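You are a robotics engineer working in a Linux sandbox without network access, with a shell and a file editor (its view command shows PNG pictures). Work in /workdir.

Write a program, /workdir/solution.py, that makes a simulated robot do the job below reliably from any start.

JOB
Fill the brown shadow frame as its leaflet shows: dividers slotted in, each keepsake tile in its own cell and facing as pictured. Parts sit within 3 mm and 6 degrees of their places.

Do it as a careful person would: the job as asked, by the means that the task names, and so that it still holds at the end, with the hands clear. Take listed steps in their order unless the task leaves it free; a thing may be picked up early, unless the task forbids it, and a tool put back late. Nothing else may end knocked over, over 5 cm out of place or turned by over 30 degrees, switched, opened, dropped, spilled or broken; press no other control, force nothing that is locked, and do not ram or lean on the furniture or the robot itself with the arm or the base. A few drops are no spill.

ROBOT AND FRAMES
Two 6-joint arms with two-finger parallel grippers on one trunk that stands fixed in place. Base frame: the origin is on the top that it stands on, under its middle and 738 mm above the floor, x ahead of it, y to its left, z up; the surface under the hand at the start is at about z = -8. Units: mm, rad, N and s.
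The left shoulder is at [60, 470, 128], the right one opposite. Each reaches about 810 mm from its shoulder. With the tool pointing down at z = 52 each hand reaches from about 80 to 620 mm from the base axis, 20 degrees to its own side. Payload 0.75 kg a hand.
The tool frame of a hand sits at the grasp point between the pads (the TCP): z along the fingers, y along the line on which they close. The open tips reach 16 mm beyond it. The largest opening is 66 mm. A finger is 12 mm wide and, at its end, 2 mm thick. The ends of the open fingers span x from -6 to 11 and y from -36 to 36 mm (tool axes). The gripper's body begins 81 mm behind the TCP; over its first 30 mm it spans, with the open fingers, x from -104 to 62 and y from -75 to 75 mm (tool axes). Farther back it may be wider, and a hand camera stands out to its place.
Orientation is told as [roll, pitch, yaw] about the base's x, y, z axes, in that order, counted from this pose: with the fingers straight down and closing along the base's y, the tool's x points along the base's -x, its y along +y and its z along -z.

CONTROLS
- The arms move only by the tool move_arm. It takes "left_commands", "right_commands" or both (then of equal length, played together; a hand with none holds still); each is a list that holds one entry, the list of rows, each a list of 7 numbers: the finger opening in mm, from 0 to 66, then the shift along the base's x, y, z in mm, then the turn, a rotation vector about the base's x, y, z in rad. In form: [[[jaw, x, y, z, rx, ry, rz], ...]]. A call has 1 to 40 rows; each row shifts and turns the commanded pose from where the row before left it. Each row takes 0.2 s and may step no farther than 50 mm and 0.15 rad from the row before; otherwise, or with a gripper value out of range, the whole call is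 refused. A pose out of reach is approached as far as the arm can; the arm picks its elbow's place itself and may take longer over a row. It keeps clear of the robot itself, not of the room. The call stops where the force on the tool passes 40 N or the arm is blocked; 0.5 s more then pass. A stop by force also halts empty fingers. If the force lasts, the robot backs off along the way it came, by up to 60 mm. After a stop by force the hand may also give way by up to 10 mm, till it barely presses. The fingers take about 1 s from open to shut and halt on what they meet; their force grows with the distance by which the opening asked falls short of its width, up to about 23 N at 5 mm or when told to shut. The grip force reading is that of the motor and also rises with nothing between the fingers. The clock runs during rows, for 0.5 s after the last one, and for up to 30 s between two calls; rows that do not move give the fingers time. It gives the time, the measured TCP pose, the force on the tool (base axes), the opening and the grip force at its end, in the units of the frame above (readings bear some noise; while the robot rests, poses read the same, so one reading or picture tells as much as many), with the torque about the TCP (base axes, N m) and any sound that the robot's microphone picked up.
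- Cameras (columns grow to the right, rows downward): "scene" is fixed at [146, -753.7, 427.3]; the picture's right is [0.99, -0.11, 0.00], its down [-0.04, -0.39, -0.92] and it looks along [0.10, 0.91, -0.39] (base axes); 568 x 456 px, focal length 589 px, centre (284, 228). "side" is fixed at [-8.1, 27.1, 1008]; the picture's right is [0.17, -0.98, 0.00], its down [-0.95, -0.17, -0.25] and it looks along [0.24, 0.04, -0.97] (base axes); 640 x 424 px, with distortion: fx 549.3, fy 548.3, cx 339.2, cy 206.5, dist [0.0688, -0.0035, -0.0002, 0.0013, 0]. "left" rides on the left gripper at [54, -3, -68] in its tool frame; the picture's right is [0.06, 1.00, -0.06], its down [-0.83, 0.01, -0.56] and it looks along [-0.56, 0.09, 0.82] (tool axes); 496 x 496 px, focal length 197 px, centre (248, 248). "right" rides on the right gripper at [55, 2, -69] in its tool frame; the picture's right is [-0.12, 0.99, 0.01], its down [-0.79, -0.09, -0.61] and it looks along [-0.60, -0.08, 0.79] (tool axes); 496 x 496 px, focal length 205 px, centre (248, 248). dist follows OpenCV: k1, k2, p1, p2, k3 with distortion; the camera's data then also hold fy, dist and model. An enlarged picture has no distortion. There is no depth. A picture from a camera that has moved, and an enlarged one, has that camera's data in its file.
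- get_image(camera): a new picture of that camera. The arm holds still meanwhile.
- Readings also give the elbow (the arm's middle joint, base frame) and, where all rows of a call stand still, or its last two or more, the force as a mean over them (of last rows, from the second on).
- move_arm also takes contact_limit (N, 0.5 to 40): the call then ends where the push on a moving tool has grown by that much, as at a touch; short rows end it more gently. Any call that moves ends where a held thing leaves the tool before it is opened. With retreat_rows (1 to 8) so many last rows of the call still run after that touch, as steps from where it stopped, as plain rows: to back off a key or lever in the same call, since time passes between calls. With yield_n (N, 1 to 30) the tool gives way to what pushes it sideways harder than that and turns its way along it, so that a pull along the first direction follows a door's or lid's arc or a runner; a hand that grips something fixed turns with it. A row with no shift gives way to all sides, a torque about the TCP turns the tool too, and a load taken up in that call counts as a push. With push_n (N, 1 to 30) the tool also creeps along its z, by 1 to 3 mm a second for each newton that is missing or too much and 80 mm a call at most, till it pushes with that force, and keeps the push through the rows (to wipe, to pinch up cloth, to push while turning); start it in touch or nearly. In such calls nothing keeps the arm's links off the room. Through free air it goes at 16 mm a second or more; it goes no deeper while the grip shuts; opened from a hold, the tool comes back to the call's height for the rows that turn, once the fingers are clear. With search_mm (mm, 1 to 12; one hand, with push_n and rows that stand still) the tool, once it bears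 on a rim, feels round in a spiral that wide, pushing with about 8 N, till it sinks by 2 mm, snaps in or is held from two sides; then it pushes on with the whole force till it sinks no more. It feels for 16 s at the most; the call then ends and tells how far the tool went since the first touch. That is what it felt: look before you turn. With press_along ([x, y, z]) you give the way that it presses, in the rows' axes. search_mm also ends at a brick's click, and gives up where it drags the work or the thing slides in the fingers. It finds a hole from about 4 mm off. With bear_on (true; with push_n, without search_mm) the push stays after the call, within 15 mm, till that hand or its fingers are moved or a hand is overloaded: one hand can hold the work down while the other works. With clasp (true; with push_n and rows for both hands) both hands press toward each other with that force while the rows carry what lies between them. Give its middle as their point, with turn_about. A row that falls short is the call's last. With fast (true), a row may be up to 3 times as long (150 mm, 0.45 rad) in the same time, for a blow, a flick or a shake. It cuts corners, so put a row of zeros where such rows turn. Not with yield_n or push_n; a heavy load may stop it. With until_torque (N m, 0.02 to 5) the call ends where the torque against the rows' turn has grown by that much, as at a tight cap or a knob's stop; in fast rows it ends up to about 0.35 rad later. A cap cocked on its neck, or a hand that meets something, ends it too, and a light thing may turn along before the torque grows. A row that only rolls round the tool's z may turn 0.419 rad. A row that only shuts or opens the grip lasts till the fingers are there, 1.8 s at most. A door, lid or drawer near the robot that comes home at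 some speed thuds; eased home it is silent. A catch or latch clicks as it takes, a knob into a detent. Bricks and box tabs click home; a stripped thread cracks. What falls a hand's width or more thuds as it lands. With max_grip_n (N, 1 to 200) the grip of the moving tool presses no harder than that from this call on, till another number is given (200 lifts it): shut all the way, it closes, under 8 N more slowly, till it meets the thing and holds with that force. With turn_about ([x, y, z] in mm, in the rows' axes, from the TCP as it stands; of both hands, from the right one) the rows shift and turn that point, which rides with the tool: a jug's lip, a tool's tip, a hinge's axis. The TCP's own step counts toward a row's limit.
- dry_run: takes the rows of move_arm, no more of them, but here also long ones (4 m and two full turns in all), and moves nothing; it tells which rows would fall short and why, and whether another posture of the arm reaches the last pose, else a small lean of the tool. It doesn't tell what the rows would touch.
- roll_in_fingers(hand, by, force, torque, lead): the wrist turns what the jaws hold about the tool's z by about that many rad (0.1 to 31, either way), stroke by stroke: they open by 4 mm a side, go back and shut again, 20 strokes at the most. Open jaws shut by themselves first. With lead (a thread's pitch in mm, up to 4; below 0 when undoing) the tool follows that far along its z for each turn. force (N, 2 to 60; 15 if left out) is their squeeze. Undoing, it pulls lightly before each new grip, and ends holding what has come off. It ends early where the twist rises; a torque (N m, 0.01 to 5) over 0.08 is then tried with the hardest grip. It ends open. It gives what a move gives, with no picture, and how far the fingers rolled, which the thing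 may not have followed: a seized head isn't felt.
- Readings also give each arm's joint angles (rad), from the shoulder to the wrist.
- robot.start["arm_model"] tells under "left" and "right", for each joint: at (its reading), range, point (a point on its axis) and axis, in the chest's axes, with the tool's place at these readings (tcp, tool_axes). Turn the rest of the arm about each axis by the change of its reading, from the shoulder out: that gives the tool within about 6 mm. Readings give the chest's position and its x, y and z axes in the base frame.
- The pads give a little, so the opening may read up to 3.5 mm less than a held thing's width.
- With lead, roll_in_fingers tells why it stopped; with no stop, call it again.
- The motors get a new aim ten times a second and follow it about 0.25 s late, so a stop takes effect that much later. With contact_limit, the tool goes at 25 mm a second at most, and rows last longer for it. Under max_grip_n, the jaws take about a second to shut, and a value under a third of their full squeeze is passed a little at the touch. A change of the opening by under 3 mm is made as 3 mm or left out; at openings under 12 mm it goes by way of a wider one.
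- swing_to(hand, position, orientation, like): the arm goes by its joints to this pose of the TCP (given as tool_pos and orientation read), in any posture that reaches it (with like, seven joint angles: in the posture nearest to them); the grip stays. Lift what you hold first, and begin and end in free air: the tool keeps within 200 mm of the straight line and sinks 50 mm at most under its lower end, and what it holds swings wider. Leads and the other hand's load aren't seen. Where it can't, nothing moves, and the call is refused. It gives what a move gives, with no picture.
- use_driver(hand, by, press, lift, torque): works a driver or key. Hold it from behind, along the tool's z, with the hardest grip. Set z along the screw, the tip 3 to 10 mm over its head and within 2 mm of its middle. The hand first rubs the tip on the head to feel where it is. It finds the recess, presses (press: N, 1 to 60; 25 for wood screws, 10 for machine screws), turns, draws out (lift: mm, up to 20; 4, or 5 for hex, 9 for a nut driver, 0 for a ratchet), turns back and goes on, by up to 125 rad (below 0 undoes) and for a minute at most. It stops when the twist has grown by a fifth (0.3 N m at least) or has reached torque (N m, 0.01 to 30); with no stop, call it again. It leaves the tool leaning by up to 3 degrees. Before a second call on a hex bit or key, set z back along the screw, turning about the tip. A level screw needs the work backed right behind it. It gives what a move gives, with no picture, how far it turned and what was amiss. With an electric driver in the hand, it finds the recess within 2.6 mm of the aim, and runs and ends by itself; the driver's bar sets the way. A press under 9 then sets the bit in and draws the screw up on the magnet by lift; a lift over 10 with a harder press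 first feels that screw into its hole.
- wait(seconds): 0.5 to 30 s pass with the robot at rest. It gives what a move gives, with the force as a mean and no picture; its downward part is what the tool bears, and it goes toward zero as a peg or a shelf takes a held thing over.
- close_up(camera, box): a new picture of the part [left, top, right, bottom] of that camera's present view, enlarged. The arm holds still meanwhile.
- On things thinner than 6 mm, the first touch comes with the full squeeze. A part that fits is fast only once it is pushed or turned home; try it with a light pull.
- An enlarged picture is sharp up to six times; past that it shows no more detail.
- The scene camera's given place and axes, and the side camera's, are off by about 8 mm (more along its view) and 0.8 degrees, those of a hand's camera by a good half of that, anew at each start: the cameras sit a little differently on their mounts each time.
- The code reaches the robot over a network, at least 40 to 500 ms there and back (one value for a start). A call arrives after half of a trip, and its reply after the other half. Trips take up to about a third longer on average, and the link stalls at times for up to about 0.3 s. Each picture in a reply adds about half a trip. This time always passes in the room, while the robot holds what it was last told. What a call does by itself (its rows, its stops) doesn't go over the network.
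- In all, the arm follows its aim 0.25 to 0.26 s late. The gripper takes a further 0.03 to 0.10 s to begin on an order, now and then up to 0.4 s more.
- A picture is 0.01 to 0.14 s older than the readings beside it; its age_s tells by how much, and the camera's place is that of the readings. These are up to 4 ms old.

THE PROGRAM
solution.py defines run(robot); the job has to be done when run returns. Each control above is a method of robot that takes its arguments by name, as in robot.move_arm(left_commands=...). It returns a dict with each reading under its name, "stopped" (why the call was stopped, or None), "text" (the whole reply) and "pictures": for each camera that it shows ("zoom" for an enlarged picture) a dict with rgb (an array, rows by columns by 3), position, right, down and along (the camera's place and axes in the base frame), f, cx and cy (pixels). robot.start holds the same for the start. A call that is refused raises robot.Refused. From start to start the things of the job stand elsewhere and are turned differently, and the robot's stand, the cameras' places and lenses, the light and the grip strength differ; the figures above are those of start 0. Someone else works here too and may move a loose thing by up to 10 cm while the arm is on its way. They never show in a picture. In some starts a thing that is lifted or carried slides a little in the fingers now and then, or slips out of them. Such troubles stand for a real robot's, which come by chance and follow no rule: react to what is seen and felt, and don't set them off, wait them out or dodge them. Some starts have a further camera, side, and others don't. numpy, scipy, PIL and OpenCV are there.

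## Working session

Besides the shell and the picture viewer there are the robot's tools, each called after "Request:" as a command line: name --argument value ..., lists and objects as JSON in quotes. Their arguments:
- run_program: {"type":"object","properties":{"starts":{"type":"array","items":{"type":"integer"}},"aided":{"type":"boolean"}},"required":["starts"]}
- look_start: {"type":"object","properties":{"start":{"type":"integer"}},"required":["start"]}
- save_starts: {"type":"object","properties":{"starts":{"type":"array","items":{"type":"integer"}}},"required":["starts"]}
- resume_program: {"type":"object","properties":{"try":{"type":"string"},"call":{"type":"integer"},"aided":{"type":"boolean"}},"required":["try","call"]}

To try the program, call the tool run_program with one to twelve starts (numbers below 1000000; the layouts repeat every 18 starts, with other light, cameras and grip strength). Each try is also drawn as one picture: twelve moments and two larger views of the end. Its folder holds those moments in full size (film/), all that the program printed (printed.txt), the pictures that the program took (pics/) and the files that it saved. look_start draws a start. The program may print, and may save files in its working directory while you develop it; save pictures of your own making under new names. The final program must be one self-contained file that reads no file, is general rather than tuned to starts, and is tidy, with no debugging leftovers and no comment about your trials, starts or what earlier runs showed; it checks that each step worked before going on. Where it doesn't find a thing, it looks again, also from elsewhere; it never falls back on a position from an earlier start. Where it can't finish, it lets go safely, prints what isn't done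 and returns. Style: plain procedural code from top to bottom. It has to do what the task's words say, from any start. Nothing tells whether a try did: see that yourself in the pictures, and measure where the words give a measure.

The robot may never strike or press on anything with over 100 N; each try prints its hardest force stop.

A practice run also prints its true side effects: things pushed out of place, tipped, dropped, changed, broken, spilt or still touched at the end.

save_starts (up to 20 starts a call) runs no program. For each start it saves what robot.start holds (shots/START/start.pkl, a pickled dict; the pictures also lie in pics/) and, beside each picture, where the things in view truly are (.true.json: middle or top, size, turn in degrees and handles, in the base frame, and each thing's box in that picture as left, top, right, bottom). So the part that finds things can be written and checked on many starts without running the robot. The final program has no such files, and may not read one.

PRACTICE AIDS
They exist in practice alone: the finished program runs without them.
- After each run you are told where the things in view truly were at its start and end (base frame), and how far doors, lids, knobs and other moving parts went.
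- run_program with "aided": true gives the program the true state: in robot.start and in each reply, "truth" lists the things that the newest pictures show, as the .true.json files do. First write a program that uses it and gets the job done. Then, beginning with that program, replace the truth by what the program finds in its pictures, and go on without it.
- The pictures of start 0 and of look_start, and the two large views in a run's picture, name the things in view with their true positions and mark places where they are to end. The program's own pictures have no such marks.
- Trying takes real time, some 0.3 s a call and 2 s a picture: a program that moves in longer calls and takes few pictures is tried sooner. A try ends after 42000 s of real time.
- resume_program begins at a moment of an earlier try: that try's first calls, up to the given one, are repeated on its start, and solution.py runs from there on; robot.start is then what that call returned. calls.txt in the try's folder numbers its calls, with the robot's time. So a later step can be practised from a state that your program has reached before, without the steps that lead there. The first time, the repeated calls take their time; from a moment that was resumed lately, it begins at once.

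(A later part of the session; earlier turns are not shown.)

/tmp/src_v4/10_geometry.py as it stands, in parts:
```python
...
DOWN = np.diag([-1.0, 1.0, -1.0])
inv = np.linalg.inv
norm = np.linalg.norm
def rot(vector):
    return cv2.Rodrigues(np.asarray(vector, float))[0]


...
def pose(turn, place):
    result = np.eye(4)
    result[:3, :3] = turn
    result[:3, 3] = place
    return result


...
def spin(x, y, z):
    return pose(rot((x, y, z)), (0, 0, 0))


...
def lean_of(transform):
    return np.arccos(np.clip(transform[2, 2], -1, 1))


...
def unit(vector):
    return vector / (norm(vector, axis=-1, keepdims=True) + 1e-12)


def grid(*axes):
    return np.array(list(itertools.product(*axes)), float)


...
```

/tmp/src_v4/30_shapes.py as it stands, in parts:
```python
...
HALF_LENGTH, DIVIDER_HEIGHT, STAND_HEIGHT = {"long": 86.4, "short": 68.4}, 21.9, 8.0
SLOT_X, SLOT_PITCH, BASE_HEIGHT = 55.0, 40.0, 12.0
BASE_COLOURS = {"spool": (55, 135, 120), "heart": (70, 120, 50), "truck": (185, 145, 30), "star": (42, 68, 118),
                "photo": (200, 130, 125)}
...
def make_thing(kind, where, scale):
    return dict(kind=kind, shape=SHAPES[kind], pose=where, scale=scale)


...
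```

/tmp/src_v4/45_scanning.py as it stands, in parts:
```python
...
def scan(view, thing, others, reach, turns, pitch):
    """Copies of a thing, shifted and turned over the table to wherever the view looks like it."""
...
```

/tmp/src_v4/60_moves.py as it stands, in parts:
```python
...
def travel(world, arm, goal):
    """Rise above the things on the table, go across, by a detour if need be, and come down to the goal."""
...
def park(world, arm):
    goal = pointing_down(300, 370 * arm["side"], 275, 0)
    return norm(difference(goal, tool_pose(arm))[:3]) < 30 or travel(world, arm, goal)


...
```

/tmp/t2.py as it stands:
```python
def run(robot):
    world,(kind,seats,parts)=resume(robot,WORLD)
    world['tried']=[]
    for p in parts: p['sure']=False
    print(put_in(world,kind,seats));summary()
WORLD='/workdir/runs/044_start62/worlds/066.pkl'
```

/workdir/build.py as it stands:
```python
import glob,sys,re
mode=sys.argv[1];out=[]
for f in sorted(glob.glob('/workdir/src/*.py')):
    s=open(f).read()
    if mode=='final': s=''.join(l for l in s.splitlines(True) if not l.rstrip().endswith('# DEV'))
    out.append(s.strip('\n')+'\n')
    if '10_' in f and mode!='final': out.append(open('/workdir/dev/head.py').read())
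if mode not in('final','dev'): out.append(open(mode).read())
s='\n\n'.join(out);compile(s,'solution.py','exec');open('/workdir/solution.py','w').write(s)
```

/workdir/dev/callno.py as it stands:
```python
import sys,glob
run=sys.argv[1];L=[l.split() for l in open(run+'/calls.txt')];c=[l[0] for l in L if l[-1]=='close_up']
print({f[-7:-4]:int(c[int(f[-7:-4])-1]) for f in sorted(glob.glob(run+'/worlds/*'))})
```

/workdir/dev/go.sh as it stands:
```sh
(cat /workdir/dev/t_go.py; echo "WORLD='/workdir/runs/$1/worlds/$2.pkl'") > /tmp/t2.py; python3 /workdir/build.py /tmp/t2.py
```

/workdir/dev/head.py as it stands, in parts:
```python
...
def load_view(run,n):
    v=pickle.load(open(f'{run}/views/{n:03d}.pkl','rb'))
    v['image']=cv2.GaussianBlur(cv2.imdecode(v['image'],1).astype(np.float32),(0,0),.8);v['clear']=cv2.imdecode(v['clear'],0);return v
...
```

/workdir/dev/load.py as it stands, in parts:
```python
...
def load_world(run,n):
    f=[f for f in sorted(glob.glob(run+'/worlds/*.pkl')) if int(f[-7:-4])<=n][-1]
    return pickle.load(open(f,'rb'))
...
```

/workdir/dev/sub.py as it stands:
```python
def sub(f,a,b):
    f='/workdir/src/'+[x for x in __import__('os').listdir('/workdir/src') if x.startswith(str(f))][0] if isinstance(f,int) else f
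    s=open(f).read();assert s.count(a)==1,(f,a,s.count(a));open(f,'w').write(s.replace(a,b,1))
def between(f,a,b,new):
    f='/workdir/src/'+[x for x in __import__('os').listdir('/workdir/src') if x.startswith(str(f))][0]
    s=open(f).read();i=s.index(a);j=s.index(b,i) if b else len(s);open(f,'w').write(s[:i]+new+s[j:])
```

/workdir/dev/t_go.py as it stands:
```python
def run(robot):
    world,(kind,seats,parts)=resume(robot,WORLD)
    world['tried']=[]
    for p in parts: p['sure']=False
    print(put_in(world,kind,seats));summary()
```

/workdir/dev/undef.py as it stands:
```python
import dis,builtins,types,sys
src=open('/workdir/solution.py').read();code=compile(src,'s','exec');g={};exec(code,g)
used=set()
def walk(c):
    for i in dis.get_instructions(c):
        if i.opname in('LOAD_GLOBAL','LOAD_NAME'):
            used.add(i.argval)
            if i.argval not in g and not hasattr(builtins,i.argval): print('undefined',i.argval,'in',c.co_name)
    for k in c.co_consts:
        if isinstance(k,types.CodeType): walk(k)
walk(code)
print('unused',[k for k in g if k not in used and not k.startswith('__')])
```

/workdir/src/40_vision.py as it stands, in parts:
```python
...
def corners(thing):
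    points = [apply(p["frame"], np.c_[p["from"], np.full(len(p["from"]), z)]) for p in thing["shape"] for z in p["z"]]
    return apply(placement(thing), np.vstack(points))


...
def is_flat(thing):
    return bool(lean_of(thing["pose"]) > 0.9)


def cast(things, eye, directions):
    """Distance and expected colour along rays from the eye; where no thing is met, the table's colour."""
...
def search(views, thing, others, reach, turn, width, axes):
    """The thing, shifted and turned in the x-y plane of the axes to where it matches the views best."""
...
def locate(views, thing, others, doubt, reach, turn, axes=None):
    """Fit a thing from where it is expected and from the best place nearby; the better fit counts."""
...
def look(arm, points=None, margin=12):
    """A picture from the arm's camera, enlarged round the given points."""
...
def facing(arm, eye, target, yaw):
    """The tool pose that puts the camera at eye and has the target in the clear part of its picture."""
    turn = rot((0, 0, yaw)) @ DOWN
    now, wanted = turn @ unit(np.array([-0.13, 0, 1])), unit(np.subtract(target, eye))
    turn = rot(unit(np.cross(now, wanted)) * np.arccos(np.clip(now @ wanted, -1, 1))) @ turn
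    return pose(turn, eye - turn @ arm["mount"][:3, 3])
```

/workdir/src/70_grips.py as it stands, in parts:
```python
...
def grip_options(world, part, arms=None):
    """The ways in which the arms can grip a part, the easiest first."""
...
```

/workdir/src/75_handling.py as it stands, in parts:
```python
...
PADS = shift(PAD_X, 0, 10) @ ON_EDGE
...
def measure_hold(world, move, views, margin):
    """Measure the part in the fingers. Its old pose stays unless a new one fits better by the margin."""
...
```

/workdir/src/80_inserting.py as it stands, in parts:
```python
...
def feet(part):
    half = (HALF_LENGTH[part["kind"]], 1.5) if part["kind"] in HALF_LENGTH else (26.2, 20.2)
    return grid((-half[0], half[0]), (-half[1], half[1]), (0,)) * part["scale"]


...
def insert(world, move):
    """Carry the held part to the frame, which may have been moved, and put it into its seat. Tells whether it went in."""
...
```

```bash
cd /workdir && cat src/50_calib.py && cat src/10_geometry.py | head -30
```

```text
# ---------------------------------------------------------------- calibration


def solve_calibration(arms, sightings, fingers, frame):
    """Joint offsets, camera mounts, and the frame's pose and scale that explain the sightings. Gives their misses too."""
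    def unpack(x):
        mounts = [pose(rot(x[k + 9:k + 12]), x[k + 6:k + 9]) for k in (0, 12)]
        return ({name: (x[12 * k:12 * k + 6], arms[name]["told_mount"] @ mounts[k]) for k, name in enumerate(arms)},
                pose(rot((0, 0, x[27])), x[24:27]), x[28])

    def misses(x):
        guess, where, scale = unpack(x)
        rows = []
        for name, q, seen in sightings:
            camera = forward(arms[name], q + guess[name][0])[0] @ guess[name][1]
            rows.append(difference(camera @ pose(seen[:3, :3], seen[:3, 3] * scale), where) / np.repeat((0.6, 0.003), 3))
        for name, seen in fingers.items():
            rows.append(difference(guess[name][1] @ seen, shift(0, 0, TIP_Z)) / (0.15, 0.1, 0.15, 0.01, 0.03, 0.01))
        return np.r_[np.ravel(rows), (x - usual) / doubt]

    doubt = np.r_[np.tile(np.r_[0.025, 0.015, 0.015, 0.06, 0.04, 0.02, 6, 6, 6, 0.01, 0.01, 0.01], 2), 99, 99, 8, 1, 0.07]
    usual = np.r_[np.zeros(24), frame["pose"][:2, 3], -5, yaw_of(frame["pose"]), 1]
    x = least_squares(misses, usual, x_scale=doubt, max_nfev=6).x
    result = least_squares(misses, x, x_scale=doubt, loss="soft_l1", f_scale=2.5, max_nfev=12)
    guess, where, scale = unpack(result.x)
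    for name, arm in arms.items():
        arm["offset"], arm["mount"] = guess[name]
    return make_thing("frame", where, scale), norm(result.fun[:6 * len(sightings)].reshape(-1, 6), axis=1)


def sight_fingers(arm):
    """Where the middle of the fingertips lies in the camera's frame, or None."""
    tool = tool_pose(arm)
    view = look(arm, apply(tool, [finger_points(arm["opening"], side, 0)[0] for side in (-1, 1)]), 35)
    view = dict(view, pose=arm["mount"], clear=np.ones_like(view["clear"]))
    model = dict(shape=fingers_shape(arm["opening"]), pose=np.eye(4), scale=1.0)
    motions = np.array([shift(*step) for step in grid(*[np.arange(-8.0, 9.0)] * 3)])
    model["pose"] = motions[match([view], model, [], motions, 0.9).argmax()]
    model = fit([view], model, [], (3, 3, 3, 0.01, 0.003, 0.01), 5)
    log("fingers", view["n"], model["score"], model["pose"][:3, 3], rotvec(model["pose"][:3, :3]) * 57)  # DEV
    return inv(arm["mount"]) @ model["pose"] @ shift(0, 0, TIP_Z) if model["score"] > 0.45 else None


def way_round(view, frame):
    """Above 0 where the frame's pose is the right way round. Its ends differ only in the lining's dots, which are off centre."""
    xs, ys = np.arange(-60, 60.1, 0.5), np.arange(-45, 45.1, 0.5)
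    picture, clear = plane_picture(view, placement(frame) @ shift(0, 0, FLOOR), xs, ys)
    light, (x, y) = tones(picture)[..., 0], np.meshgrid(xs, ys)
    columns, rows = 2 * np.pi * x / DOT_PITCH[0], 2 * np.pi * y / DOT_PITCH[1]
    odd = (np.sin(2 * rows) - 2 * np.cos(columns) * np.sin(rows)) * np.exp(-(x / 35) ** 2 - (y / 25) ** 2)
    return float(np.mean((light - cv2.GaussianBlur(light, (0, 0), 10)) * clear * odd))


CALIBRATION_EYES = [(200, 150, 380, -0.3), (170, 40, 330, 0.6), (190, 215, 270, 0.5), (270, 250, 250, -0.8),
                    (200, 165, 320, -2.0), (250, 80, 300, -2.1), (220, 60, 220, -1.2), (150, 130, 230, -0.3)]


def calibrate(world, frame):
    """Look at the frame from several places with each hand. Gives the frame as measured, or None if that failed."""
    arms, sightings, fingers, sense = world["arms"], [], {}, 0
    for name, arm in arms.items():
        park(world, arm["other"])
        for x, y, z, yaw in CALIBRATION_EYES:
            eye = np.array([min(x, frame["pose"][0, 3] + 30), y * arm["side"], z])
            if not glide(arm, facing(arm, eye, frame["pose"][:3, 3], yaw * arm["side"])):
                continue
            known = sum(seen[0] == name for seen in sightings) >= 3
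            view = look(arm, corners(frame), 12 if known else 40)
            found = locate([view], frame, [], np.repeat((20, 0.08), 3), *((10, 0.03) if known else (45, 0.15)))
            log("cal", name, view["n"], round(found["score"], 2), found["count"], difference(found["pose"], frame["pose"]))  # DEV
            if found["score"] > 0.8:
                seen, sense = inv(view["pose"]) @ found["pose"], sense + way_round(view, found)
                sightings.append((name, view["q"], pose(seen[:3, :3], seen[:3, 3] / frame["scale"])))
                frame = solve_calibration(arms, sightings, fingers, frame)[0]
        glide(arm, pointing_down(150, 200 * arm["side"], 170, 0))
        seen = sight_fingers(arm)
        if seen is not None:
            fingers[name] = seen
    frame, misses = solve_calibration(arms, sightings, fingers, frame)
    log("calibrated", misses, frame["pose"][:3, 3], np.degrees(yaw_of(frame["pose"])), frame["scale"] * 184, [np.degrees(a["offset"]) for a in arms.values()])  # DEV
    frame["pose"] = frame["pose"] @ HALF_TURN if sense < 0 else frame["pose"]
    log("way round", 1e4 * sense, np.degrees(yaw_of(frame["pose"])))  # DEV
    good = [seen[0] for seen, miss in zip(sightings, misses) if miss < 6]
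    return frame if all(good.count(name) >= 5 for name in arms) else None
"""Fill the shadow frame as its leaflet shows.

The hand cameras find the frame, and each arm is calibrated on it. The leaflet is read, then the long dividers, the
short dividers and the tiles go in. Every part is measured by fitting a model of its edges to pictures: before it is
gripped, in the fingers, over its seat and after it is let go. Units: mm, rad, N.
"""
import itertools

import cv2
import numpy as np
from scipy.optimize import least_squares, linear_sum_assignment
from scipy.spatial.transform import Rotation

# ---------------------------------------------------------------- geometry

DOWN = np.diag([-1.0, 1.0, -1.0])
inv = np.linalg.inv
norm = np.linalg.norm


def rot(vector):
    return cv2.Rodrigues(np.asarray(vector, float))[0]


def rotvec(matrix):
    return Rotation.from_matrix(matrix).as_rotvec()


def pose(turn, place):
    result = np.eye(4)
```

```bash
cd /workdir && cat > /tmp/e5.py <<'E'
import sys; sys.path.insert(0,'/workdir/dev')
from sub import sub, between
between(40,'def facing(',None,'''def facing(arm, eye, target, yaw, half=0):
    """The tool pose that puts the camera at eye and shows the target ahead of the fingers, with so much room round it."""
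    turn, way = rot((0, 0, yaw)) @ DOWN, np.subtract(target, eye)
    top = arm["mount"][:3, :3] @ (0, -arm["lens"]["cy"], arm["lens"]["f"])
    angle = np.clip(np.arctan2(top[0], top[2]) - np.arctan2(half, norm(way)), -0.36, -0.13)
    now, wanted = turn @ (np.sin(angle), 0, np.cos(angle)), unit(way)
    turn = rot(unit(np.cross(now, wanted)) * np.arccos(np.clip(now @ wanted, -1, 1))) @ turn
    return pose(turn, eye - turn @ arm["mount"][:3, 3])
''')
sub(60,'facing(arm, eye, target, 0)) for','facing(arm, eye, target, 0, np.ptp(points[:, 0]) / 2)) for')
sub(65,'''        if park(world, arm["other"]) and travel(world, arm, facing(arm, eye, (target_x, target_y * arm["side"], 0), 0)):
''','''        goal = facing(arm, eye, (target_x, target_y * arm["side"], 0), 0, 130 * (target_x < x))
        if park(world, arm["other"]) and travel(world, arm, goal):
''')
between(40,'def is_flat(','def cast(','''def is_flat(thing):
    """Whether a thing is a divider that has fallen over or leans on something, rather than one that stands or is held up."""
    return bool(thing["kind"] in HALF_LENGTH and lean_of(thing["pose"]) > 0.35 and thing["pose"][2, 3] < 80)


''')
sub(80,'''        measure_hold(world, move, views if part["kind"] in HALF_LENGTH else [look(arm, corners(part))], margin)''','''        measure_hold(world, move, views, margin)''')
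sub(80,'''(norm(tipped) > 0.03)''','''(norm(tipped) > 0.03 and part["kind"] in BASE_COLOURS)''')
sub(80,'''found["score"] > 0.45
    top = feet(part) + (0, 0, DIVIDER_HEIGHT if part["kind"] in HALF_LENGTH else BASE_HEIGHT)
''','''found["score"] > 0.53
    height, limit = (DIVIDER_HEIGHT, 3) if part["kind"] in HALF_LENGTH else (BASE_HEIGHT, 4.5)
    top = feet(part) + (0, 0, height)
''')
sub(80,'.max() < 3 and np.abs(offsets).max() < 4.5','.max() < limit and np.abs(offsets).max() < 1.5 * limit')
sub(75,'''    found = locate(views, part, others, doubt, 7, 0.2, tool @ PADS)
''','''    found = locate(views, part, others, doubt, 7, 0.2, tool @ PADS)
    for turn in (-0.35, 0.35) if found["score"] < 0.65 and part["kind"] in BASE_COLOURS else ():
        swung = dict(part, pose=tool @ PADS @ spin(0, 0, turn) @ inv(PADS) @ move["held"])
        found = max(found, locate(views, swung, others, doubt, 7, 0.15, tool @ PADS), key=lambda fitted: fitted["score"])
''')
sub(75,'measure_hold(world, move, [look(arm, corners(part))], 0)','measure_hold(world, move, [look(arm, corners(part), 70)], 0)')
sub(75,'look(arm, None if divider else corners(part))','look(arm, None if divider else corners(part), 50)')
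sub(75,'if found["score"] > 0.45 and found["count"] > 30:','if found["score"] > (0.45 if divider else 0.55) and found["count"] > 30:')
sub(65,'''def inspect_tile(''','''def likeliest_kind(view, tile):
    found = [scan(view, make_thing(kind, tile["pose"], tile["scale"]), [], 5, (0, np.pi), 1.5) for kind in BASE_COLOURS]
    return max(sum(found, []), key=lambda thing: thing["likeness"], default=tile)["kind"]


def inspect_tile(''')
sub(65,'if not tile or tile["score"] < 0.5 or tile["count"] < 80:','if not tile or tile["score"] < 0.5 or tile["count"] < 80 or likeliest_kind(view, tile) != guess["kind"]:')
sub(65,'list(grid((130, 330), (340, 170, 0, -200)))','list(grid((200, 50, 350), (340, 170, 0, -200)))')
E
python3 /tmp/e5.py; python3 build.py dev; python3 dev/undef.py; cat > /tmp/s10.py <<'E'
exec(open('/workdir/dev/load.py').read())
import re
def log(*a): pass
bad=0;N=0
for run in sorted(glob.glob('runs/044_*')+glob.glob('runs/046_*')):
    sc=load_world(run,50)[0]['scale']
    for l in [l for l in open(run+'/log.txt') if l.startswith('tile ') and 'array' in l]:
        kind,n=l.split()[1],int(l.split()[2]);d=np.array(re.search(r'\[(.*?)\]',l).group(1).split(','),float)
        v=load_view(run,n);k=likeliest_kind(v,make_thing(kind,pose(rot(np.radians(d[3:])),d[:3]),sc));N+=1
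        if k!=kind: print(run,l.strip(),k)
print(N)
world,(kind,seats,parts)=load_world('runs/046_start74',61)
print([ (o['arm']['name'],round(o['cost'],1),round(o['width'])) for o in grip_options(world,parts[0])[:4]])
E
python3 /tmp/s10.py; python3 dev/callno.py runs/046_start74;  python3 dev/callno.py runs/046_start64 | cut -c1-50
```

```text
unused ['STAT', 'load_view', 'save', 'resume', 'truth', 'run']
131
[('left', np.float64(1.3), 19), ('left', np.float64(1.3), 19), ('left', np.float64(2.0), 19), ('left', np.float64(2.3), 19)]
{'030': 100, '039': 154, '043': 192, '052': 236, '061': 283}
{'031': 105, '060': 218, '080': 288, '100': 358, '
```

```bash
cd /workdir && cat > /tmp/e6.py <<'E'
import sys; sys.path.insert(0,'/workdir/dev')
from sub import sub, between
sub(70,'width=width, opening=opening, cost=cost))','width=width, opening=opening, edgewise=is_flat(part), cost=cost))')
sub(70,'''opening=steps[0][1], cost=cost, steps=steps,
                              anchor=''','''opening=steps[0][1], edgewise=False, cost=cost,
                              steps=steps, anchor=''')
sub(75,'in HALF_LENGTH, is_flat(part), "meeting" in move','in HALF_LENGTH, move["edgewise"], "meeting" in move')
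sub(75,'in HALF_LENGTH, is_flat(part), part["pose"] @ grip','in HALF_LENGTH, move["edgewise"], part["pose"] @ grip')
sub(75,' edgewise=flat,','')
E
python3 /tmp/e6.py; sh dev/go.sh 046_start74 061
```

```text
(no output)
```

Request:
resume_program --try "046_start74" --call 283

```text
start 74: the program ran to its end; ended at 842 s after 114 calls; force stops 0; side effects: none; picture: runs/047_start74/film.png
truly, at the start (base frame, mm): shadow frame middle [329.0, 18.0, 7.0], turned -87.0 degrees; long divider middle [143.0, 287.0, 13.0], turned -85.0 degrees; short divider middle [238.0, 283.0, 13.0], turned 115.0 degrees; long divider middle [203.0, 270.0, 13.0], turned -89.0 degrees; short divider middle [278.0, 288.0, 13.0], turned 97.0 degrees; toy truck tile middle [160.0, 17.0, 12.0], turned -121.0 degrees; thread spool tile middle [221.0, -190.0, 15.0], turned 18.0 degrees; heart tile middle [470.0, -302.0, 11.0], turned 97.0 degrees; star tile middle [359.0, -381.0, 11.0], turned 41.0 degrees; photo block tile middle [434.0, -169.0, 11.0], turned -161.0 degrees; frame leaflet middle [554.0, 118.0, 123.0], turned -76.0 degrees; divider stand middle [218.0, 281.0, 2.0], turned -83.0 degrees; pink album page middle [287.0, -511.0, 14.0], turned -104.0 degrees; title cover middle [375.0, -534.0, 13.0], turned -104.0 degrees; yellow album page middle [463.0, -556.0, 14.0], turned -104.0 degrees
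truly, at the end (base frame, mm): shadow frame middle [328.0, 19.0, 7.0], turned -87.0 degrees; long divider middle [305.0, 18.0, 10.0], turned -87.0 degrees; short divider middle [329.0, -9.0, 10.0], turned 3.0 degrees; long divider middle [350.0, 20.0, 10.0], turned -87.0 degrees; short divider middle [326.0, 48.0, 10.0], turned -177.0 degrees; toy truck tile middle [160.0, 17.0, 12.0], turned -121.0 degrees; thread spool tile middle [221.0, -190.0, 15.0], turned 18.0 degrees; heart tile middle [470.0, -302.0, 11.0], turned 97.0 degrees; star tile middle [359.0, -381.0, 11.0], turned 41.0 degrees; photo block tile middle [434.0, -169.0, 11.0], turned -161.0 degrees; frame leaflet middle [554.0, 118.0, 123.0], turned -76.0 degrees; divider stand middle [212.0, 283.0, 2.0], turned -83.0 degrees
True
r shLvr shL.~? pics 18 cpu 46
```

```bash
cd /workdir && python3 build.py dev && python3 dev/undef.py; wc -l src/*.py solution.py; ls runs | tail -30
```

```text
unused ['STAT', 'load_view', 'save', 'resume', 'truth', 'run']
    79 src/10_geometry.py
   216 src/20_arm.py
   138 src/30_shapes.py
   251 src/40_vision.py
    83 src/45_scanning.py
    84 src/50_calib.py
    74 src/60_moves.py
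   242 src/65_finding.py
   169 src/70_grips.py
   214 src/75_handling.py
   166 src/80_inserting.py
   129 src/90_main.py
  1919 solution.py
  3764 total
040_start8
041_start2
042_start2
043_start12
044_start54
044_start55
044_start56
044_start57
044_start58
044_start59
044_start60
044_start61
044_start62
044_start63
044_start66
044_start68
045_start62
046_start64
046_start65
046_start67
046_start69
046_start70
046_start71
046_start74
046_start77
046_start78
046_start80
046_start84
046_start86
047_start74
```

```bash
cd /workdir && cat build.py && cat src/10_geometry.py src/20_arm.py src/30_shapes.py
```

```text
import glob,sys,re
mode=sys.argv[1];out=[]
for f in sorted(glob.glob('/workdir/src/*.py')):
    s=open(f).read()
    if mode=='final': s=''.join(l for l in s.splitlines(True) if not l.rstrip().endswith('# DEV'))
    out.append(s.strip('\n')+'\n')
    if '10_' in f and mode!='final': out.append(open('/workdir/dev/head.py').read())
if mode not in('final','dev'): out.append(open(mode).read())
s='\n\n'.join(out);compile(s,'solution.py','exec');open('/workdir/solution.py','w').write(s)
"""Fill the shadow frame as its leaflet shows.

The hand cameras find the frame, and each arm is calibrated on it. The leaflet is read, then the long dividers, the
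short dividers and the tiles go in. Every part is measured by fitting a model of its edges to pictures: before it is
gripped, in the fingers, over its seat and after it is let go. Units: mm, rad, N.
"""
import itertools

import cv2
import numpy as np
from scipy.optimize import least_squares, linear_sum_assignment
from scipy.spatial.transform import Rotation

# ---------------------------------------------------------------- geometry

DOWN = np.diag([-1.0, 1.0, -1.0])
inv = np.linalg.inv
norm = np.linalg.norm


def rot(vector):
    return cv2.Rodrigues(np.asarray(vector, float))[0]


def rotvec(matrix):
    return Rotation.from_matrix(matrix).as_rotvec()


def pose(turn, place):
    result = np.eye(4)
    result[:3, :3] = turn
    result[:3, 3] = place
    return result


def shift(x, y, z):
    return pose(np.eye(3), (x, y, z))


def spin(x, y, z):
    return pose(rot((x, y, z)), (0, 0, 0))


def apply(transform, points):
    return np.asarray(points, float) @ transform[:3, :3].T + transform[:3, 3]


def difference(goal, now):
    """The shift and the turn that lead from one pose to another."""
    return np.r_[goal[:3, 3] - now[:3, 3], rotvec(goal[:3, :3] @ now[:3, :3].T)]


def nudged(transform, step, pivot):
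    turn = rot(step[3:6])
    return pose(turn, pivot - turn @ pivot + step[:3]) @ transform


def yaw_of(transform):
    return np.arctan2(transform[1, 0], transform[0, 0])


def lean_of(transform):
    return np.arccos(np.clip(transform[2, 2], -1, 1))


def wrapped(angle):
    return (angle + np.pi) % (2 * np.pi) - np.pi


def unit(vector):
    return vector / (norm(vector, axis=-1, keepdims=True) + 1e-12)


def grid(*axes):
    return np.array(list(itertools.product(*axes)), float)


def pointing_down(x, y, z, yaw):
    return pose(rot((0, 0, yaw)) @ DOWN, (x, y, z))
# ---------------------------------------------------------------- arms

JOINTS = [0, 1, 3, 4, 5, 6]
OPEN, WALL_Y = 66.0, 582.0
SLACK = np.array([0.004, 0.011, 0.008, 0.003, 0.003, 0.006])
STIFFNESS = np.repeat((220e3, 40e3), 3)
# The hand as balls in the tool's frame: x, y, z and radius.
HAND = np.array([(3, 0, 4, 12), (0, 0, -22, 20), (0, 45, -45, 22), (0, -45, -45, 22), (0, 0, -65, 28), (0, 55, -90, 25),
                 (0, -55, -90, 25), (54, 0, -78, 22), (-75, 0, -108, 35), (0, 0, -130, 45), (0, 0, -200, 45)])


def camera_pose(picture):
    axes = np.c_[picture["right"], picture["down"], picture["along"]]
    return pose(Rotation.from_matrix(axes).as_matrix(), picture["position"])


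def make_arm(robot, name):
    """All that is known of one arm. "q" are its joints as read, "aim" as commanded; read plus "offset" is true."""
    start = robot.start
    model = start["arm_model"][name]
    chest = pose(Rotation.from_matrix(np.transpose(start["chest axes"])).as_matrix(), start["chest position"])
    home = chest @ pose(Rotation.from_matrix(np.transpose(model["tool_axes"])).as_matrix(), model["tcp"])
    lens = start["pictures"].get(name) or robot.get_image(camera=name)["pictures"][name]
    arm = dict(robot=robot, name=name, side=1 if name == "left" else -1, home=home, lens=lens,
               zero=np.array(model["at"])[JOINTS], range=np.array(model["range"])[JOINTS],
               points=apply(chest, model["point"])[JOINTS], axes=unit(np.array(model["axis"])[JOINTS] @ chest[:3, :3].T),
               told_mount=inv(home) @ camera_pose(lens), offset=np.zeros(6), jaw=OPEN)
    arm["mount"] = arm["told_mount"]
    take_reading(arm, start)
    reset_aim(arm)
    return arm


def forward(arm, q):
    """The tool's pose at these joint angles, its Jacobian, and the places of the joints."""
    chain = np.eye(4)
    points, axes = np.zeros((2, 6, 3))
    for j, (point, axis) in enumerate(zip(arm["points"], arm["axes"])):
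        points[j], axes[j] = apply(chain, point), chain[:3, :3] @ axis
        turn = rot(axis * (q[j] - arm["zero"][j]))
        chain = chain @ pose(turn, point - turn @ point)
    tool = chain @ arm["home"]
    return tool, np.c_[np.cross(axes, tool[:3, 3] - points), axes].T, points


def inverse(arm, goal, q):
    for _ in range(25):
        tool, jacobian, _ = forward(arm, q)
        step = np.linalg.lstsq(jacobian, difference(goal, tool), rcond=None)[0]
        q = q + step * min(1, 0.4 / (np.abs(step).max() + 1e-12))
        if np.abs(step).max() < 1e-6:
            break
    return q


def elbow_room(arm, q):
    """How far the elbow, swinging round to here, stays from the left base plate's outer side, where a wall may begin."""
    swing = min(q[0], np.pi / 2)
    return WALL_Y - arm["points"][0, 1] - (25 - 300 * np.sin(q[1])) * np.sin(swing) - 25 * abs(np.cos(swing))


def joints_for(arm, goal):
    """The read joint angles that truly bring the tool to a pose, or None where that is not comfortably in reach."""
    out = apply(goal, (0, 0, -200)) - arm["points"][1]
    q = np.array([np.arctan2(out[1], out[0]) * arm["axes"][0, 2], 0.1, 1.6, 0.0, 1.44, 0.0])
    q[5] = wrapped(yaw_of(goal) - yaw_of(forward(arm, q)[0])) * np.sign(forward(arm, q)[1][5, 5])
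    q = wrapped(inverse(arm, goal, q))
    reached = np.abs(difference(goal, forward(arm, q)[0])).max() < 1e-3 and q[2] > 0.5 and q[4] > 0.2
    q = q - arm["offset"]
    inside = np.all(q > arm["range"][:, 0] + 0.1) and np.all(q < arm["range"][:, 1] - 0.1)
    return q if reached and inside and elbow_room(arm, q) > 0 else None


def tool_pose(arm):
    return forward(arm, arm["q"] + arm["offset"])[0]


def balls(arm, q):
    """The hand and the links as balls in the base frame."""
    tool, _, joints = forward(arm, q + arm["offset"])
    links = np.linspace(joints[[1, 2]], joints[[2, 4]], 7).reshape(-1, 3)
    return np.vstack([np.c_[apply(tool, HAND[:, :3]), HAND[:, 3]], np.c_[links, np.full(len(links), 45)]])


def take_reading(arm, reply):
    name = arm["name"]
    turn = Rotation.from_euler("xyz", reply[name + "_orientation"]).as_matrix() @ DOWN
    arm["q"] = inverse(arm, pose(turn, reply[name + "_tool_pos"]), np.array(reply[name + "_joint angles"])[JOINTS])
    arm["opening"] = reply[name + "_opening"]
    arm["force"], arm["torque"] = np.array(reply[name + "_force"]), 1000 * np.array(reply[name + "_torque"])


def reset_aim(arm):
    """Count further rows from where the arm now stands, as the robot does after a stop."""
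    arm.update(aim=arm["q"], command=forward(arm, arm["q"])[0], sag=np.zeros(6))


def rows_through(arm, aims):
    """The rows that lead through these joint angles, and the pose they end at. The robot rounds rows, so this does too."""
    rows, command = [], arm["command"]
    for q in aims:
        step = difference(forward(arm, q)[0], command)
        step /= max(1, norm(step[:3]) / 49, norm(step[3:]) / 0.148)
        step = np.r_[step[:3].round(1), step[3:].round(4)]
        rows.append([float(arm["jaw"])] + step.tolist())
        command = nudged(command, step, command[:3, 3])
    return {arm["name"] + "_commands": [rows]}, command


def send(arm, aims, **options):
    """Command a list of joint angles. Tells whether all of them were played."""
    for first in range(0, len(aims), 40):
        part = aims[first:first + 40]
        rows, command = rows_through(arm, part)
        if np.abs(part[-1] - arm["aim"]).max() > 0.15 and "would fall short" in arm["robot"].dry_run(**rows)["text"]:
            log("DRY", arm["robot"].dry_run(**rows)["text"][:300])  # DEV
            reset_aim(arm)
            return False
        reply = arm["robot"].move_arm(**rows, **options)
        for each in (arm, arm["other"]):
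            take_reading(each, reply)
        arm["aim"], arm["command"] = part[-1], command
        if "heard" in reply["text"]: log("HEARD", reply["text"].split("heard")[1][:60])  # DEV
        if reply["stopped"] or "out of reach" in reply["text"]:
            log("STOP", reply["stopped"], [l for l in reply["text"].split("\n") if "out of reach" in l])  # DEV
            for each in (arm, arm["other"]):
                reset_aim(each)
            return False
    return True


def line_of_joints(arm, q_from, q_to, pace):
    """Joint angles, one set a row, that carry the tool along a straight line and ease in and out."""
    a, b = (forward(arm, q + arm["offset"])[0] for q in (q_from, q_to))
    marks = [forward(arm, q)[0] for q in np.linspace(q_from, q_to, 9)]
    turn = 8 * max(norm(difference(v, u)[3:]) for u, v in zip(marks, marks[1:]))
    speeds = np.r_[0.4, np.ones(int(max(norm(b[:3, 3] - a[:3, 3]) / pace, turn / 0.12))), 0.6, 0.3, 0.1]
    line = []
    for part in np.cumsum(speeds) / speeds.sum():
        q = q_from + (q_to - q_from) * part + arm["offset"]
        goal = pose(forward(arm, q)[0][:3, :3], a[:3, 3] + (b[:3, 3] - a[:3, 3]) * part)
        line.append(inverse(arm, goal, q) - arm["offset"])
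    return line


def aims_along(arm, q_to, pace):
    """Aims for a straight way: each joint is led by its sag, and by its friction's slack in the way that it turns."""
    line = np.array([arm["q"]] + line_of_joints(arm, arm["q"], q_to, pace))
    ways = np.clip((line[1:] - line[np.maximum(np.arange(len(line) - 1) - 3, 0)]) / 0.004, -1, 1)
    return list(line[1:] + arm["sag"] + ways * SLACK), ways[-1]


def glide(arm, goal, pace=30):
    """Move straight to a pose through free air."""
    q_to = joints_for(arm, goal)
    if q_to is None:
        return False
    aims, ways = aims_along(arm, q_to, pace)
    done = send(arm, aims + aims[-1:])
    arm["sag"] += done * 0.7 * np.abs(ways) * np.clip(q_to - arm["q"], -0.03, 0.03)
    return done


def descent(arm, goal, drop):
    """The joint angles at a pose and a drop above it, and the way that each joint last turns on coming down."""
    q_to, q_up = (inverse(arm, shift(0, 0, z) @ goal, arm["q"] + arm["offset"]) - arm["offset"] for z in (0, drop))
    return q_to, q_up, np.where(q_to - q_up > -2e-4 * drop, 1, -1)


def lower(arm, goal, shake=0.0):
    """Go on down to a pose just below; shake (rad) rocks the arm meanwhile, to work a part loose that sticks."""
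    q_to, _, ways = descent(arm, goal, 8)
    count = int(norm(difference(goal, tool_pose(arm))[:3]) / 2.5) + 2
    aims = list(np.linspace(arm["aim"], q_to + arm["sag"] + ways * SLACK, count + 1)[1:])
    for k in range(16 * (shake > 0)):
        rocking = np.sin(k * np.array([0.9, 0, 0, 1.3, 1.7, 0.7])) * (SLACK + shake * np.array([0.5, 0, 0, 0.5, 1.5, 2]))
        aims.append(q_to + arm["sag"] + ways * SLACK * (0, 1, 1, 0, 0, 0) + rocking)
    return send(arm, aims + [aims[count - 1]])


def settle(arm, goal, points, within, tries):
    """Bring points that ride with the tool to where they are with the tool at its goal, sideways and in height.

    The hand comes down in the same way each time, so that friction leaves the same miss, which is learnt.
    """
    q_to, q_up, ways = descent(arm, goal, 8)
    for n in range(tries):
        rise, _ = aims_along(arm, q_up, 30)
        back = q_up + arm["sag"] - ways * (SLACK + 0.003)
        down = q_up + np.outer((0, 0.3, 0.6, 0.8, 0.93, 1, 1), q_to - q_up) + arm["sag"] + ways * SLACK
        if not send(arm, rise[:-2] + [back, back] + list(down)):
            return False
        miss = np.abs(apply(tool_pose(arm), points) - apply(goal, points))
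        STEPS.append((arm["name"], n, q_to - arm["q"], d6(tool_pose(arm), goal), miss.max(0)))  # DEV
        if norm(miss[:, :2], axis=1).max() < within[0] and miss[:, 2].max() < within[1]:
            return True
        arm["sag"] += max(0.35, 0.85 / (n + 1) ** 0.6) * np.clip(q_to - arm["q"], -0.03, 0.03)
    return False


def bear_down(arm, goal, point, force):
    """Go to a pose, and lead each joint by as much as it gives when a point of the hand presses down with this force."""
    q = inverse(arm, goal, arm["q"] + arm["offset"]) - arm["offset"]
    load = np.r_[0, 0, -force, np.cross(point - goal[:3, 3], (0, 0, -force))]
    return send(arm, [q + arm["sag"] + load @ forward(arm, q)[1] / STIFFNESS] * 3)


def relax(arm):
    """Take the lead out of each joint till the hand bears on nothing, so that it doesn't spring aside when it comes free."""
    lead = -np.r_[arm["force"], arm["torque"]] @ forward(arm, arm["q"])[1] / STIFFNESS
    return send(arm, list(np.linspace(arm["aim"], arm["aim"] - lead, 20)))


def set_jaw(arm, opening, **options):
    arm["jaw"] = float(np.clip(opening, 0, OPEN))
    return send(arm, [arm["aim"]] * 4, **options)
# ---------------------------------------------------------------- shapes
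# A shape is a list of prisms. Sizes are those of a kit whose frame is 184 mm long; the kit's scale is measured.

TABLE, WALNUT, LINING, BIRCH, OAK = (135, 152, 162), (135, 92, 62), (205, 188, 150), (225, 212, 185), (170, 130, 80)
FINGER, PAPER = (22, 28, 32), (230, 230, 220)


def rectangle(x0, x1, y0, y1):
    return np.array([[x0, y0], [x1, y0], [x1, y1], [x0, y1]], float)


def arc(x, y, radius, first=0.0, last=2 * np.pi, count=20):
    angles = np.linspace(first, last, count, endpoint=False)
    return np.c_[x + radius * np.cos(angles), y + radius * np.sin(angles)]


def prism(loops, low, high, cap, side=None, frame=np.eye(4), pitch=1.5):
    """Outlines drawn out along z. "edges" holds points on its edges, each with the edge's direction."""
    start, end, before = (np.vstack([np.roll(loop, k, 0) for loop in loops]) for k in (0, -1, 1))
    sharp = (unit(end - start) * unit(start - before)).sum(1) < 0.7
    lines = [(np.r_[a, z], np.r_[b, z]) for a, b in zip(start, end) for z in (low, high) if z == high or high - low > 1]
    lines += [(np.r_[a, low], np.r_[a, high]) for a in start[sharp] if high - low > 1]
    edges = []
    for a, b in lines:
        count = max(2, int(norm(b - a) / pitch + 0.37))
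        edges += [np.r_[a + (b - a) * (k + 0.5) / count, unit(b - a)] for k in range(count)]
    return {"from": start, "to": end, "z": (low, high), "cap": cap, "side": side or cap, "frame": frame,
            "edges": np.c_[apply(frame, np.array(edges)[:, :3]), np.array(edges)[:, 3:] @ frame[:3, :3].T]}


FILM = 1e-5
ON_EDGE = spin(np.pi / 2, 0, 0)
HALF_TURN = spin(0, 0, np.pi)
RIM, FLOOR, GROOVE_X, GROOVE_Y, DOT_PITCH = 26.6, 5.1, 28.5, 22.5, (9.5, 15.4)
HALF_LENGTH, DIVIDER_HEIGHT, STAND_HEIGHT = {"long": 86.4, "short": 68.4}, 21.9, 8.0
SLOT_X, SLOT_PITCH, BASE_HEIGHT = 55.0, 40.0, 12.0
BASE_COLOURS = {"spool": (55, 135, 120), "heart": (70, 120, 50), "truck": (185, 145, 30), "star": (42, 68, 118),
                "photo": (200, 130, 125)}
TILE_HEIGHTS = {"spool": 41.0, "heart": 34.0, "truck": 35.5, "star": 34.0, "photo": 34.0}


def frame_shape():
    x, y, steps = 84.2, 66.2, ((-2.2, 0), (-2.2, 2.8), (2.2, 2.8), (2.2, 0))
    half = [(-x, -y)] + [(g + a, -y - b) for g in (-GROOVE_X, GROOVE_X) for a, b in steps]
    half += [(x, -y)] + [(x + b, g + a) for g in (-GROOVE_Y, GROOVE_Y) for a, b in steps]
    inside = np.vstack([half, np.negative(half)])
    return [prism([rectangle(-91.85, 91.85, -73.87, 73.87), inside], 0, RIM, WALNUT, pitch=2.0),
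            prism([inside], FLOOR, FLOOR + FILM, LINING, pitch=2.0)]


def divider_shape(kind):
    """A long divider is notched from above, a short one from below."""
    end, notch, top = HALF_LENGTH[kind], GROOVE_X if kind == "long" else GROOVE_Y, DIVIDER_HEIGHT
    steps = ((2.1, top), (2.1, top / 2), (-2.1, top / 2), (-2.1, top))
    outline = np.array([(-end, top), (-end, 0), (end, 0), (end, top)] + [(g + a, z) for g in (notch, -notch) for a, z in steps])
    return [prism([outline if kind == "long" else outline * (1, -1) + (0, top)], -1.5, 1.5, BIRCH, frame=ON_EDGE)]


def stand_shape():
    blocks = [rectangle(x - 8, x + 8, y + aside - 3.3, y + aside + 3.3)
              for x, y, aside in grid((-SLOT_X, SLOT_X), SLOT_PITCH * np.arange(-1.5, 2), (-5.5, 5.5))]
    return [prism([rectangle(-70, 70, -80, 80)], 0, STAND_HEIGHT, OAK), prism(blocks, STAND_HEIGHT, 16, OAK, pitch=5.0)]


def tile_shape(kind):
    low, top = BASE_HEIGHT, TILE_HEIGHTS[kind]
    shape = [prism([rectangle(-26.2, 26.2, -20.2, 20.2)], 0, low, BASE_COLOURS[kind])]
    if kind == "spool":
        shape += [prism([arc(0, 0, 11)], z, z + 3.2, (200, 160, 120)) for z in (low, top - 3.2)]
        shape += [prism([arc(0, 0, 9.9)], low + 3.2, top - 3.2, (140, 45, 50))]
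    elif kind == "heart":
        lobe = arc(7.5, 5.8, 7.85, -0.8, 3.0, 11)
        shape += [prism([np.vstack([(0, -12.4), lobe, (0, 7.3), lobe[::-1] * (-1, 1)])], low, top, (185, 60, 60))]
    elif kind == "star":
        points = arc(0, 0, 1, 0.5 * np.pi, 2.5 * np.pi, 10) * np.array([16.4, 9.75] * 5)[:, None]
        shape += [prism([points - (0, 1.45)], low, top, (205, 165, 60))]
    elif kind == "photo":
        shape += [prism([rectangle(-16.85, 16.85, -12.85, 12.85)], low, top, (215, 215, 210), (190, 145, 105)),
                  prism([rectangle(-15.7, 15.7, -11.7, 11.7)], top, top + FILM, (80, 80, 80))]
    else:
        shape += [prism([rectangle(-21.8, 21.8, -8.65, 8.65)], 17, 26.6, (50, 65, 100)),
                  prism([rectangle(-9.7, 6.8, -8.65, 8.65)], 26.6, top, (50, 65, 100)),
                  prism([rectangle(8.9, 20.4, -7.2, 7.2)], 26.6, 26.6 + FILM, (40, 40, 42)),
                  prism([arc(x, low + 5.9, 5.9, count=10) for x in (-13.6, 13.6)], -9.6, 9.6, (30, 30, 30), frame=ON_EDGE)]
    return shape


SHEET, SHEET_HALF = spin(np.pi / 3, 0, 0) @ shift(0, 146, 0), np.array([202.0, 146.0])
PLAN, PLAN_SCALE = SHEET @ shift(146, -85, 0), 0.475


def plan_shape():
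    """The leaflet's picture of the filled frame from above, in the frame's own size."""
    return [prism([rectangle(-91.85, 91.85, -73.87, 73.87)], -FILM, 0, (85, 50, 38)),
            prism([rectangle(-83.5, 83.5, -65.5, 65.5)], 0, FILM, (135, 130, 110))]


def leaflet_shape(top):
    """The leaning sheet, up to a height on it, with its last row of drawings as patches; the last one is the plan."""
    (x, y), drawing = SHEET_HALF, np.array([(-42, -15), (22, -36), (44, 12), (-22, 36)])
    return [prism([rectangle(-x, x, -y, top)], -FILM, 0, PAPER, frame=SHEET, pitch=6.0),
            prism([drawing - (292, 0), drawing - (195, 0)], 0, FILM, (165, 150, 130), frame=PLAN, pitch=9.0),
            prism([drawing - (97, 0), rectangle(-43.5, 43.5, -35, 35)], 0, FILM, (115, 100, 80), frame=PLAN, pitch=3.0)]


PAD_X, TIP_Z = 3.7, 16.0


def finger_points(opening, side, back):
    """A finger's inner front, outer front and inner rear corner, so far back from its tip, in the tool's frame."""
    inner, front = opening / 2 - 0.1 + 0.1 * back, PAD_X + 5 + 0.195 * back
    return np.array([(front, side * inner, TIP_Z - back), (front, side * (inner + 1.7 + 0.34 * back), TIP_Z - back),
                     (PAD_X - 5 - 0.365 * back, side * inner, TIP_Z - back)])


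def fingers_shape(opening):
    shape = []
    for side, other in itertools.product((-1, 1), (1, 2)):
        tip, root = finger_points(opening, side, 0), finger_points(opening, side, 30)
        u, v = unit(tip[other] - tip[0]), unit(root[0] - tip[0])
        face = pose(np.c_[u, v, np.cross(u, v)], tip[0])
        outline = apply(inv(face), [tip[0], tip[other], root[other], root[0]])[:, :2]
        shape.append(prism([outline], 0, FILM, FINGER, frame=face, pitch=1.0))
    return shape


SHAPES = {"frame": frame_shape(), "stand": stand_shape(), "plan": plan_shape(), "leaflet": leaflet_shape(SHEET_HALF[1]),
          "leaflet foot": leaflet_shape(-35), **{kind: divider_shape(kind) for kind in HALF_LENGTH},
          **{kind: tile_shape(kind) for kind in BASE_COLOURS}}


def make_thing(kind, where, scale):
    return dict(kind=kind, shape=SHAPES[kind], pose=where, scale=scale)


def backdrop(where, colour):
    """A wide plain surface."""
    return dict(shape=[prism([rectangle(-400, 400, -400, 400)], -0.2, -0.1, colour, pitch=400)], pose=where, scale=1.0)
```

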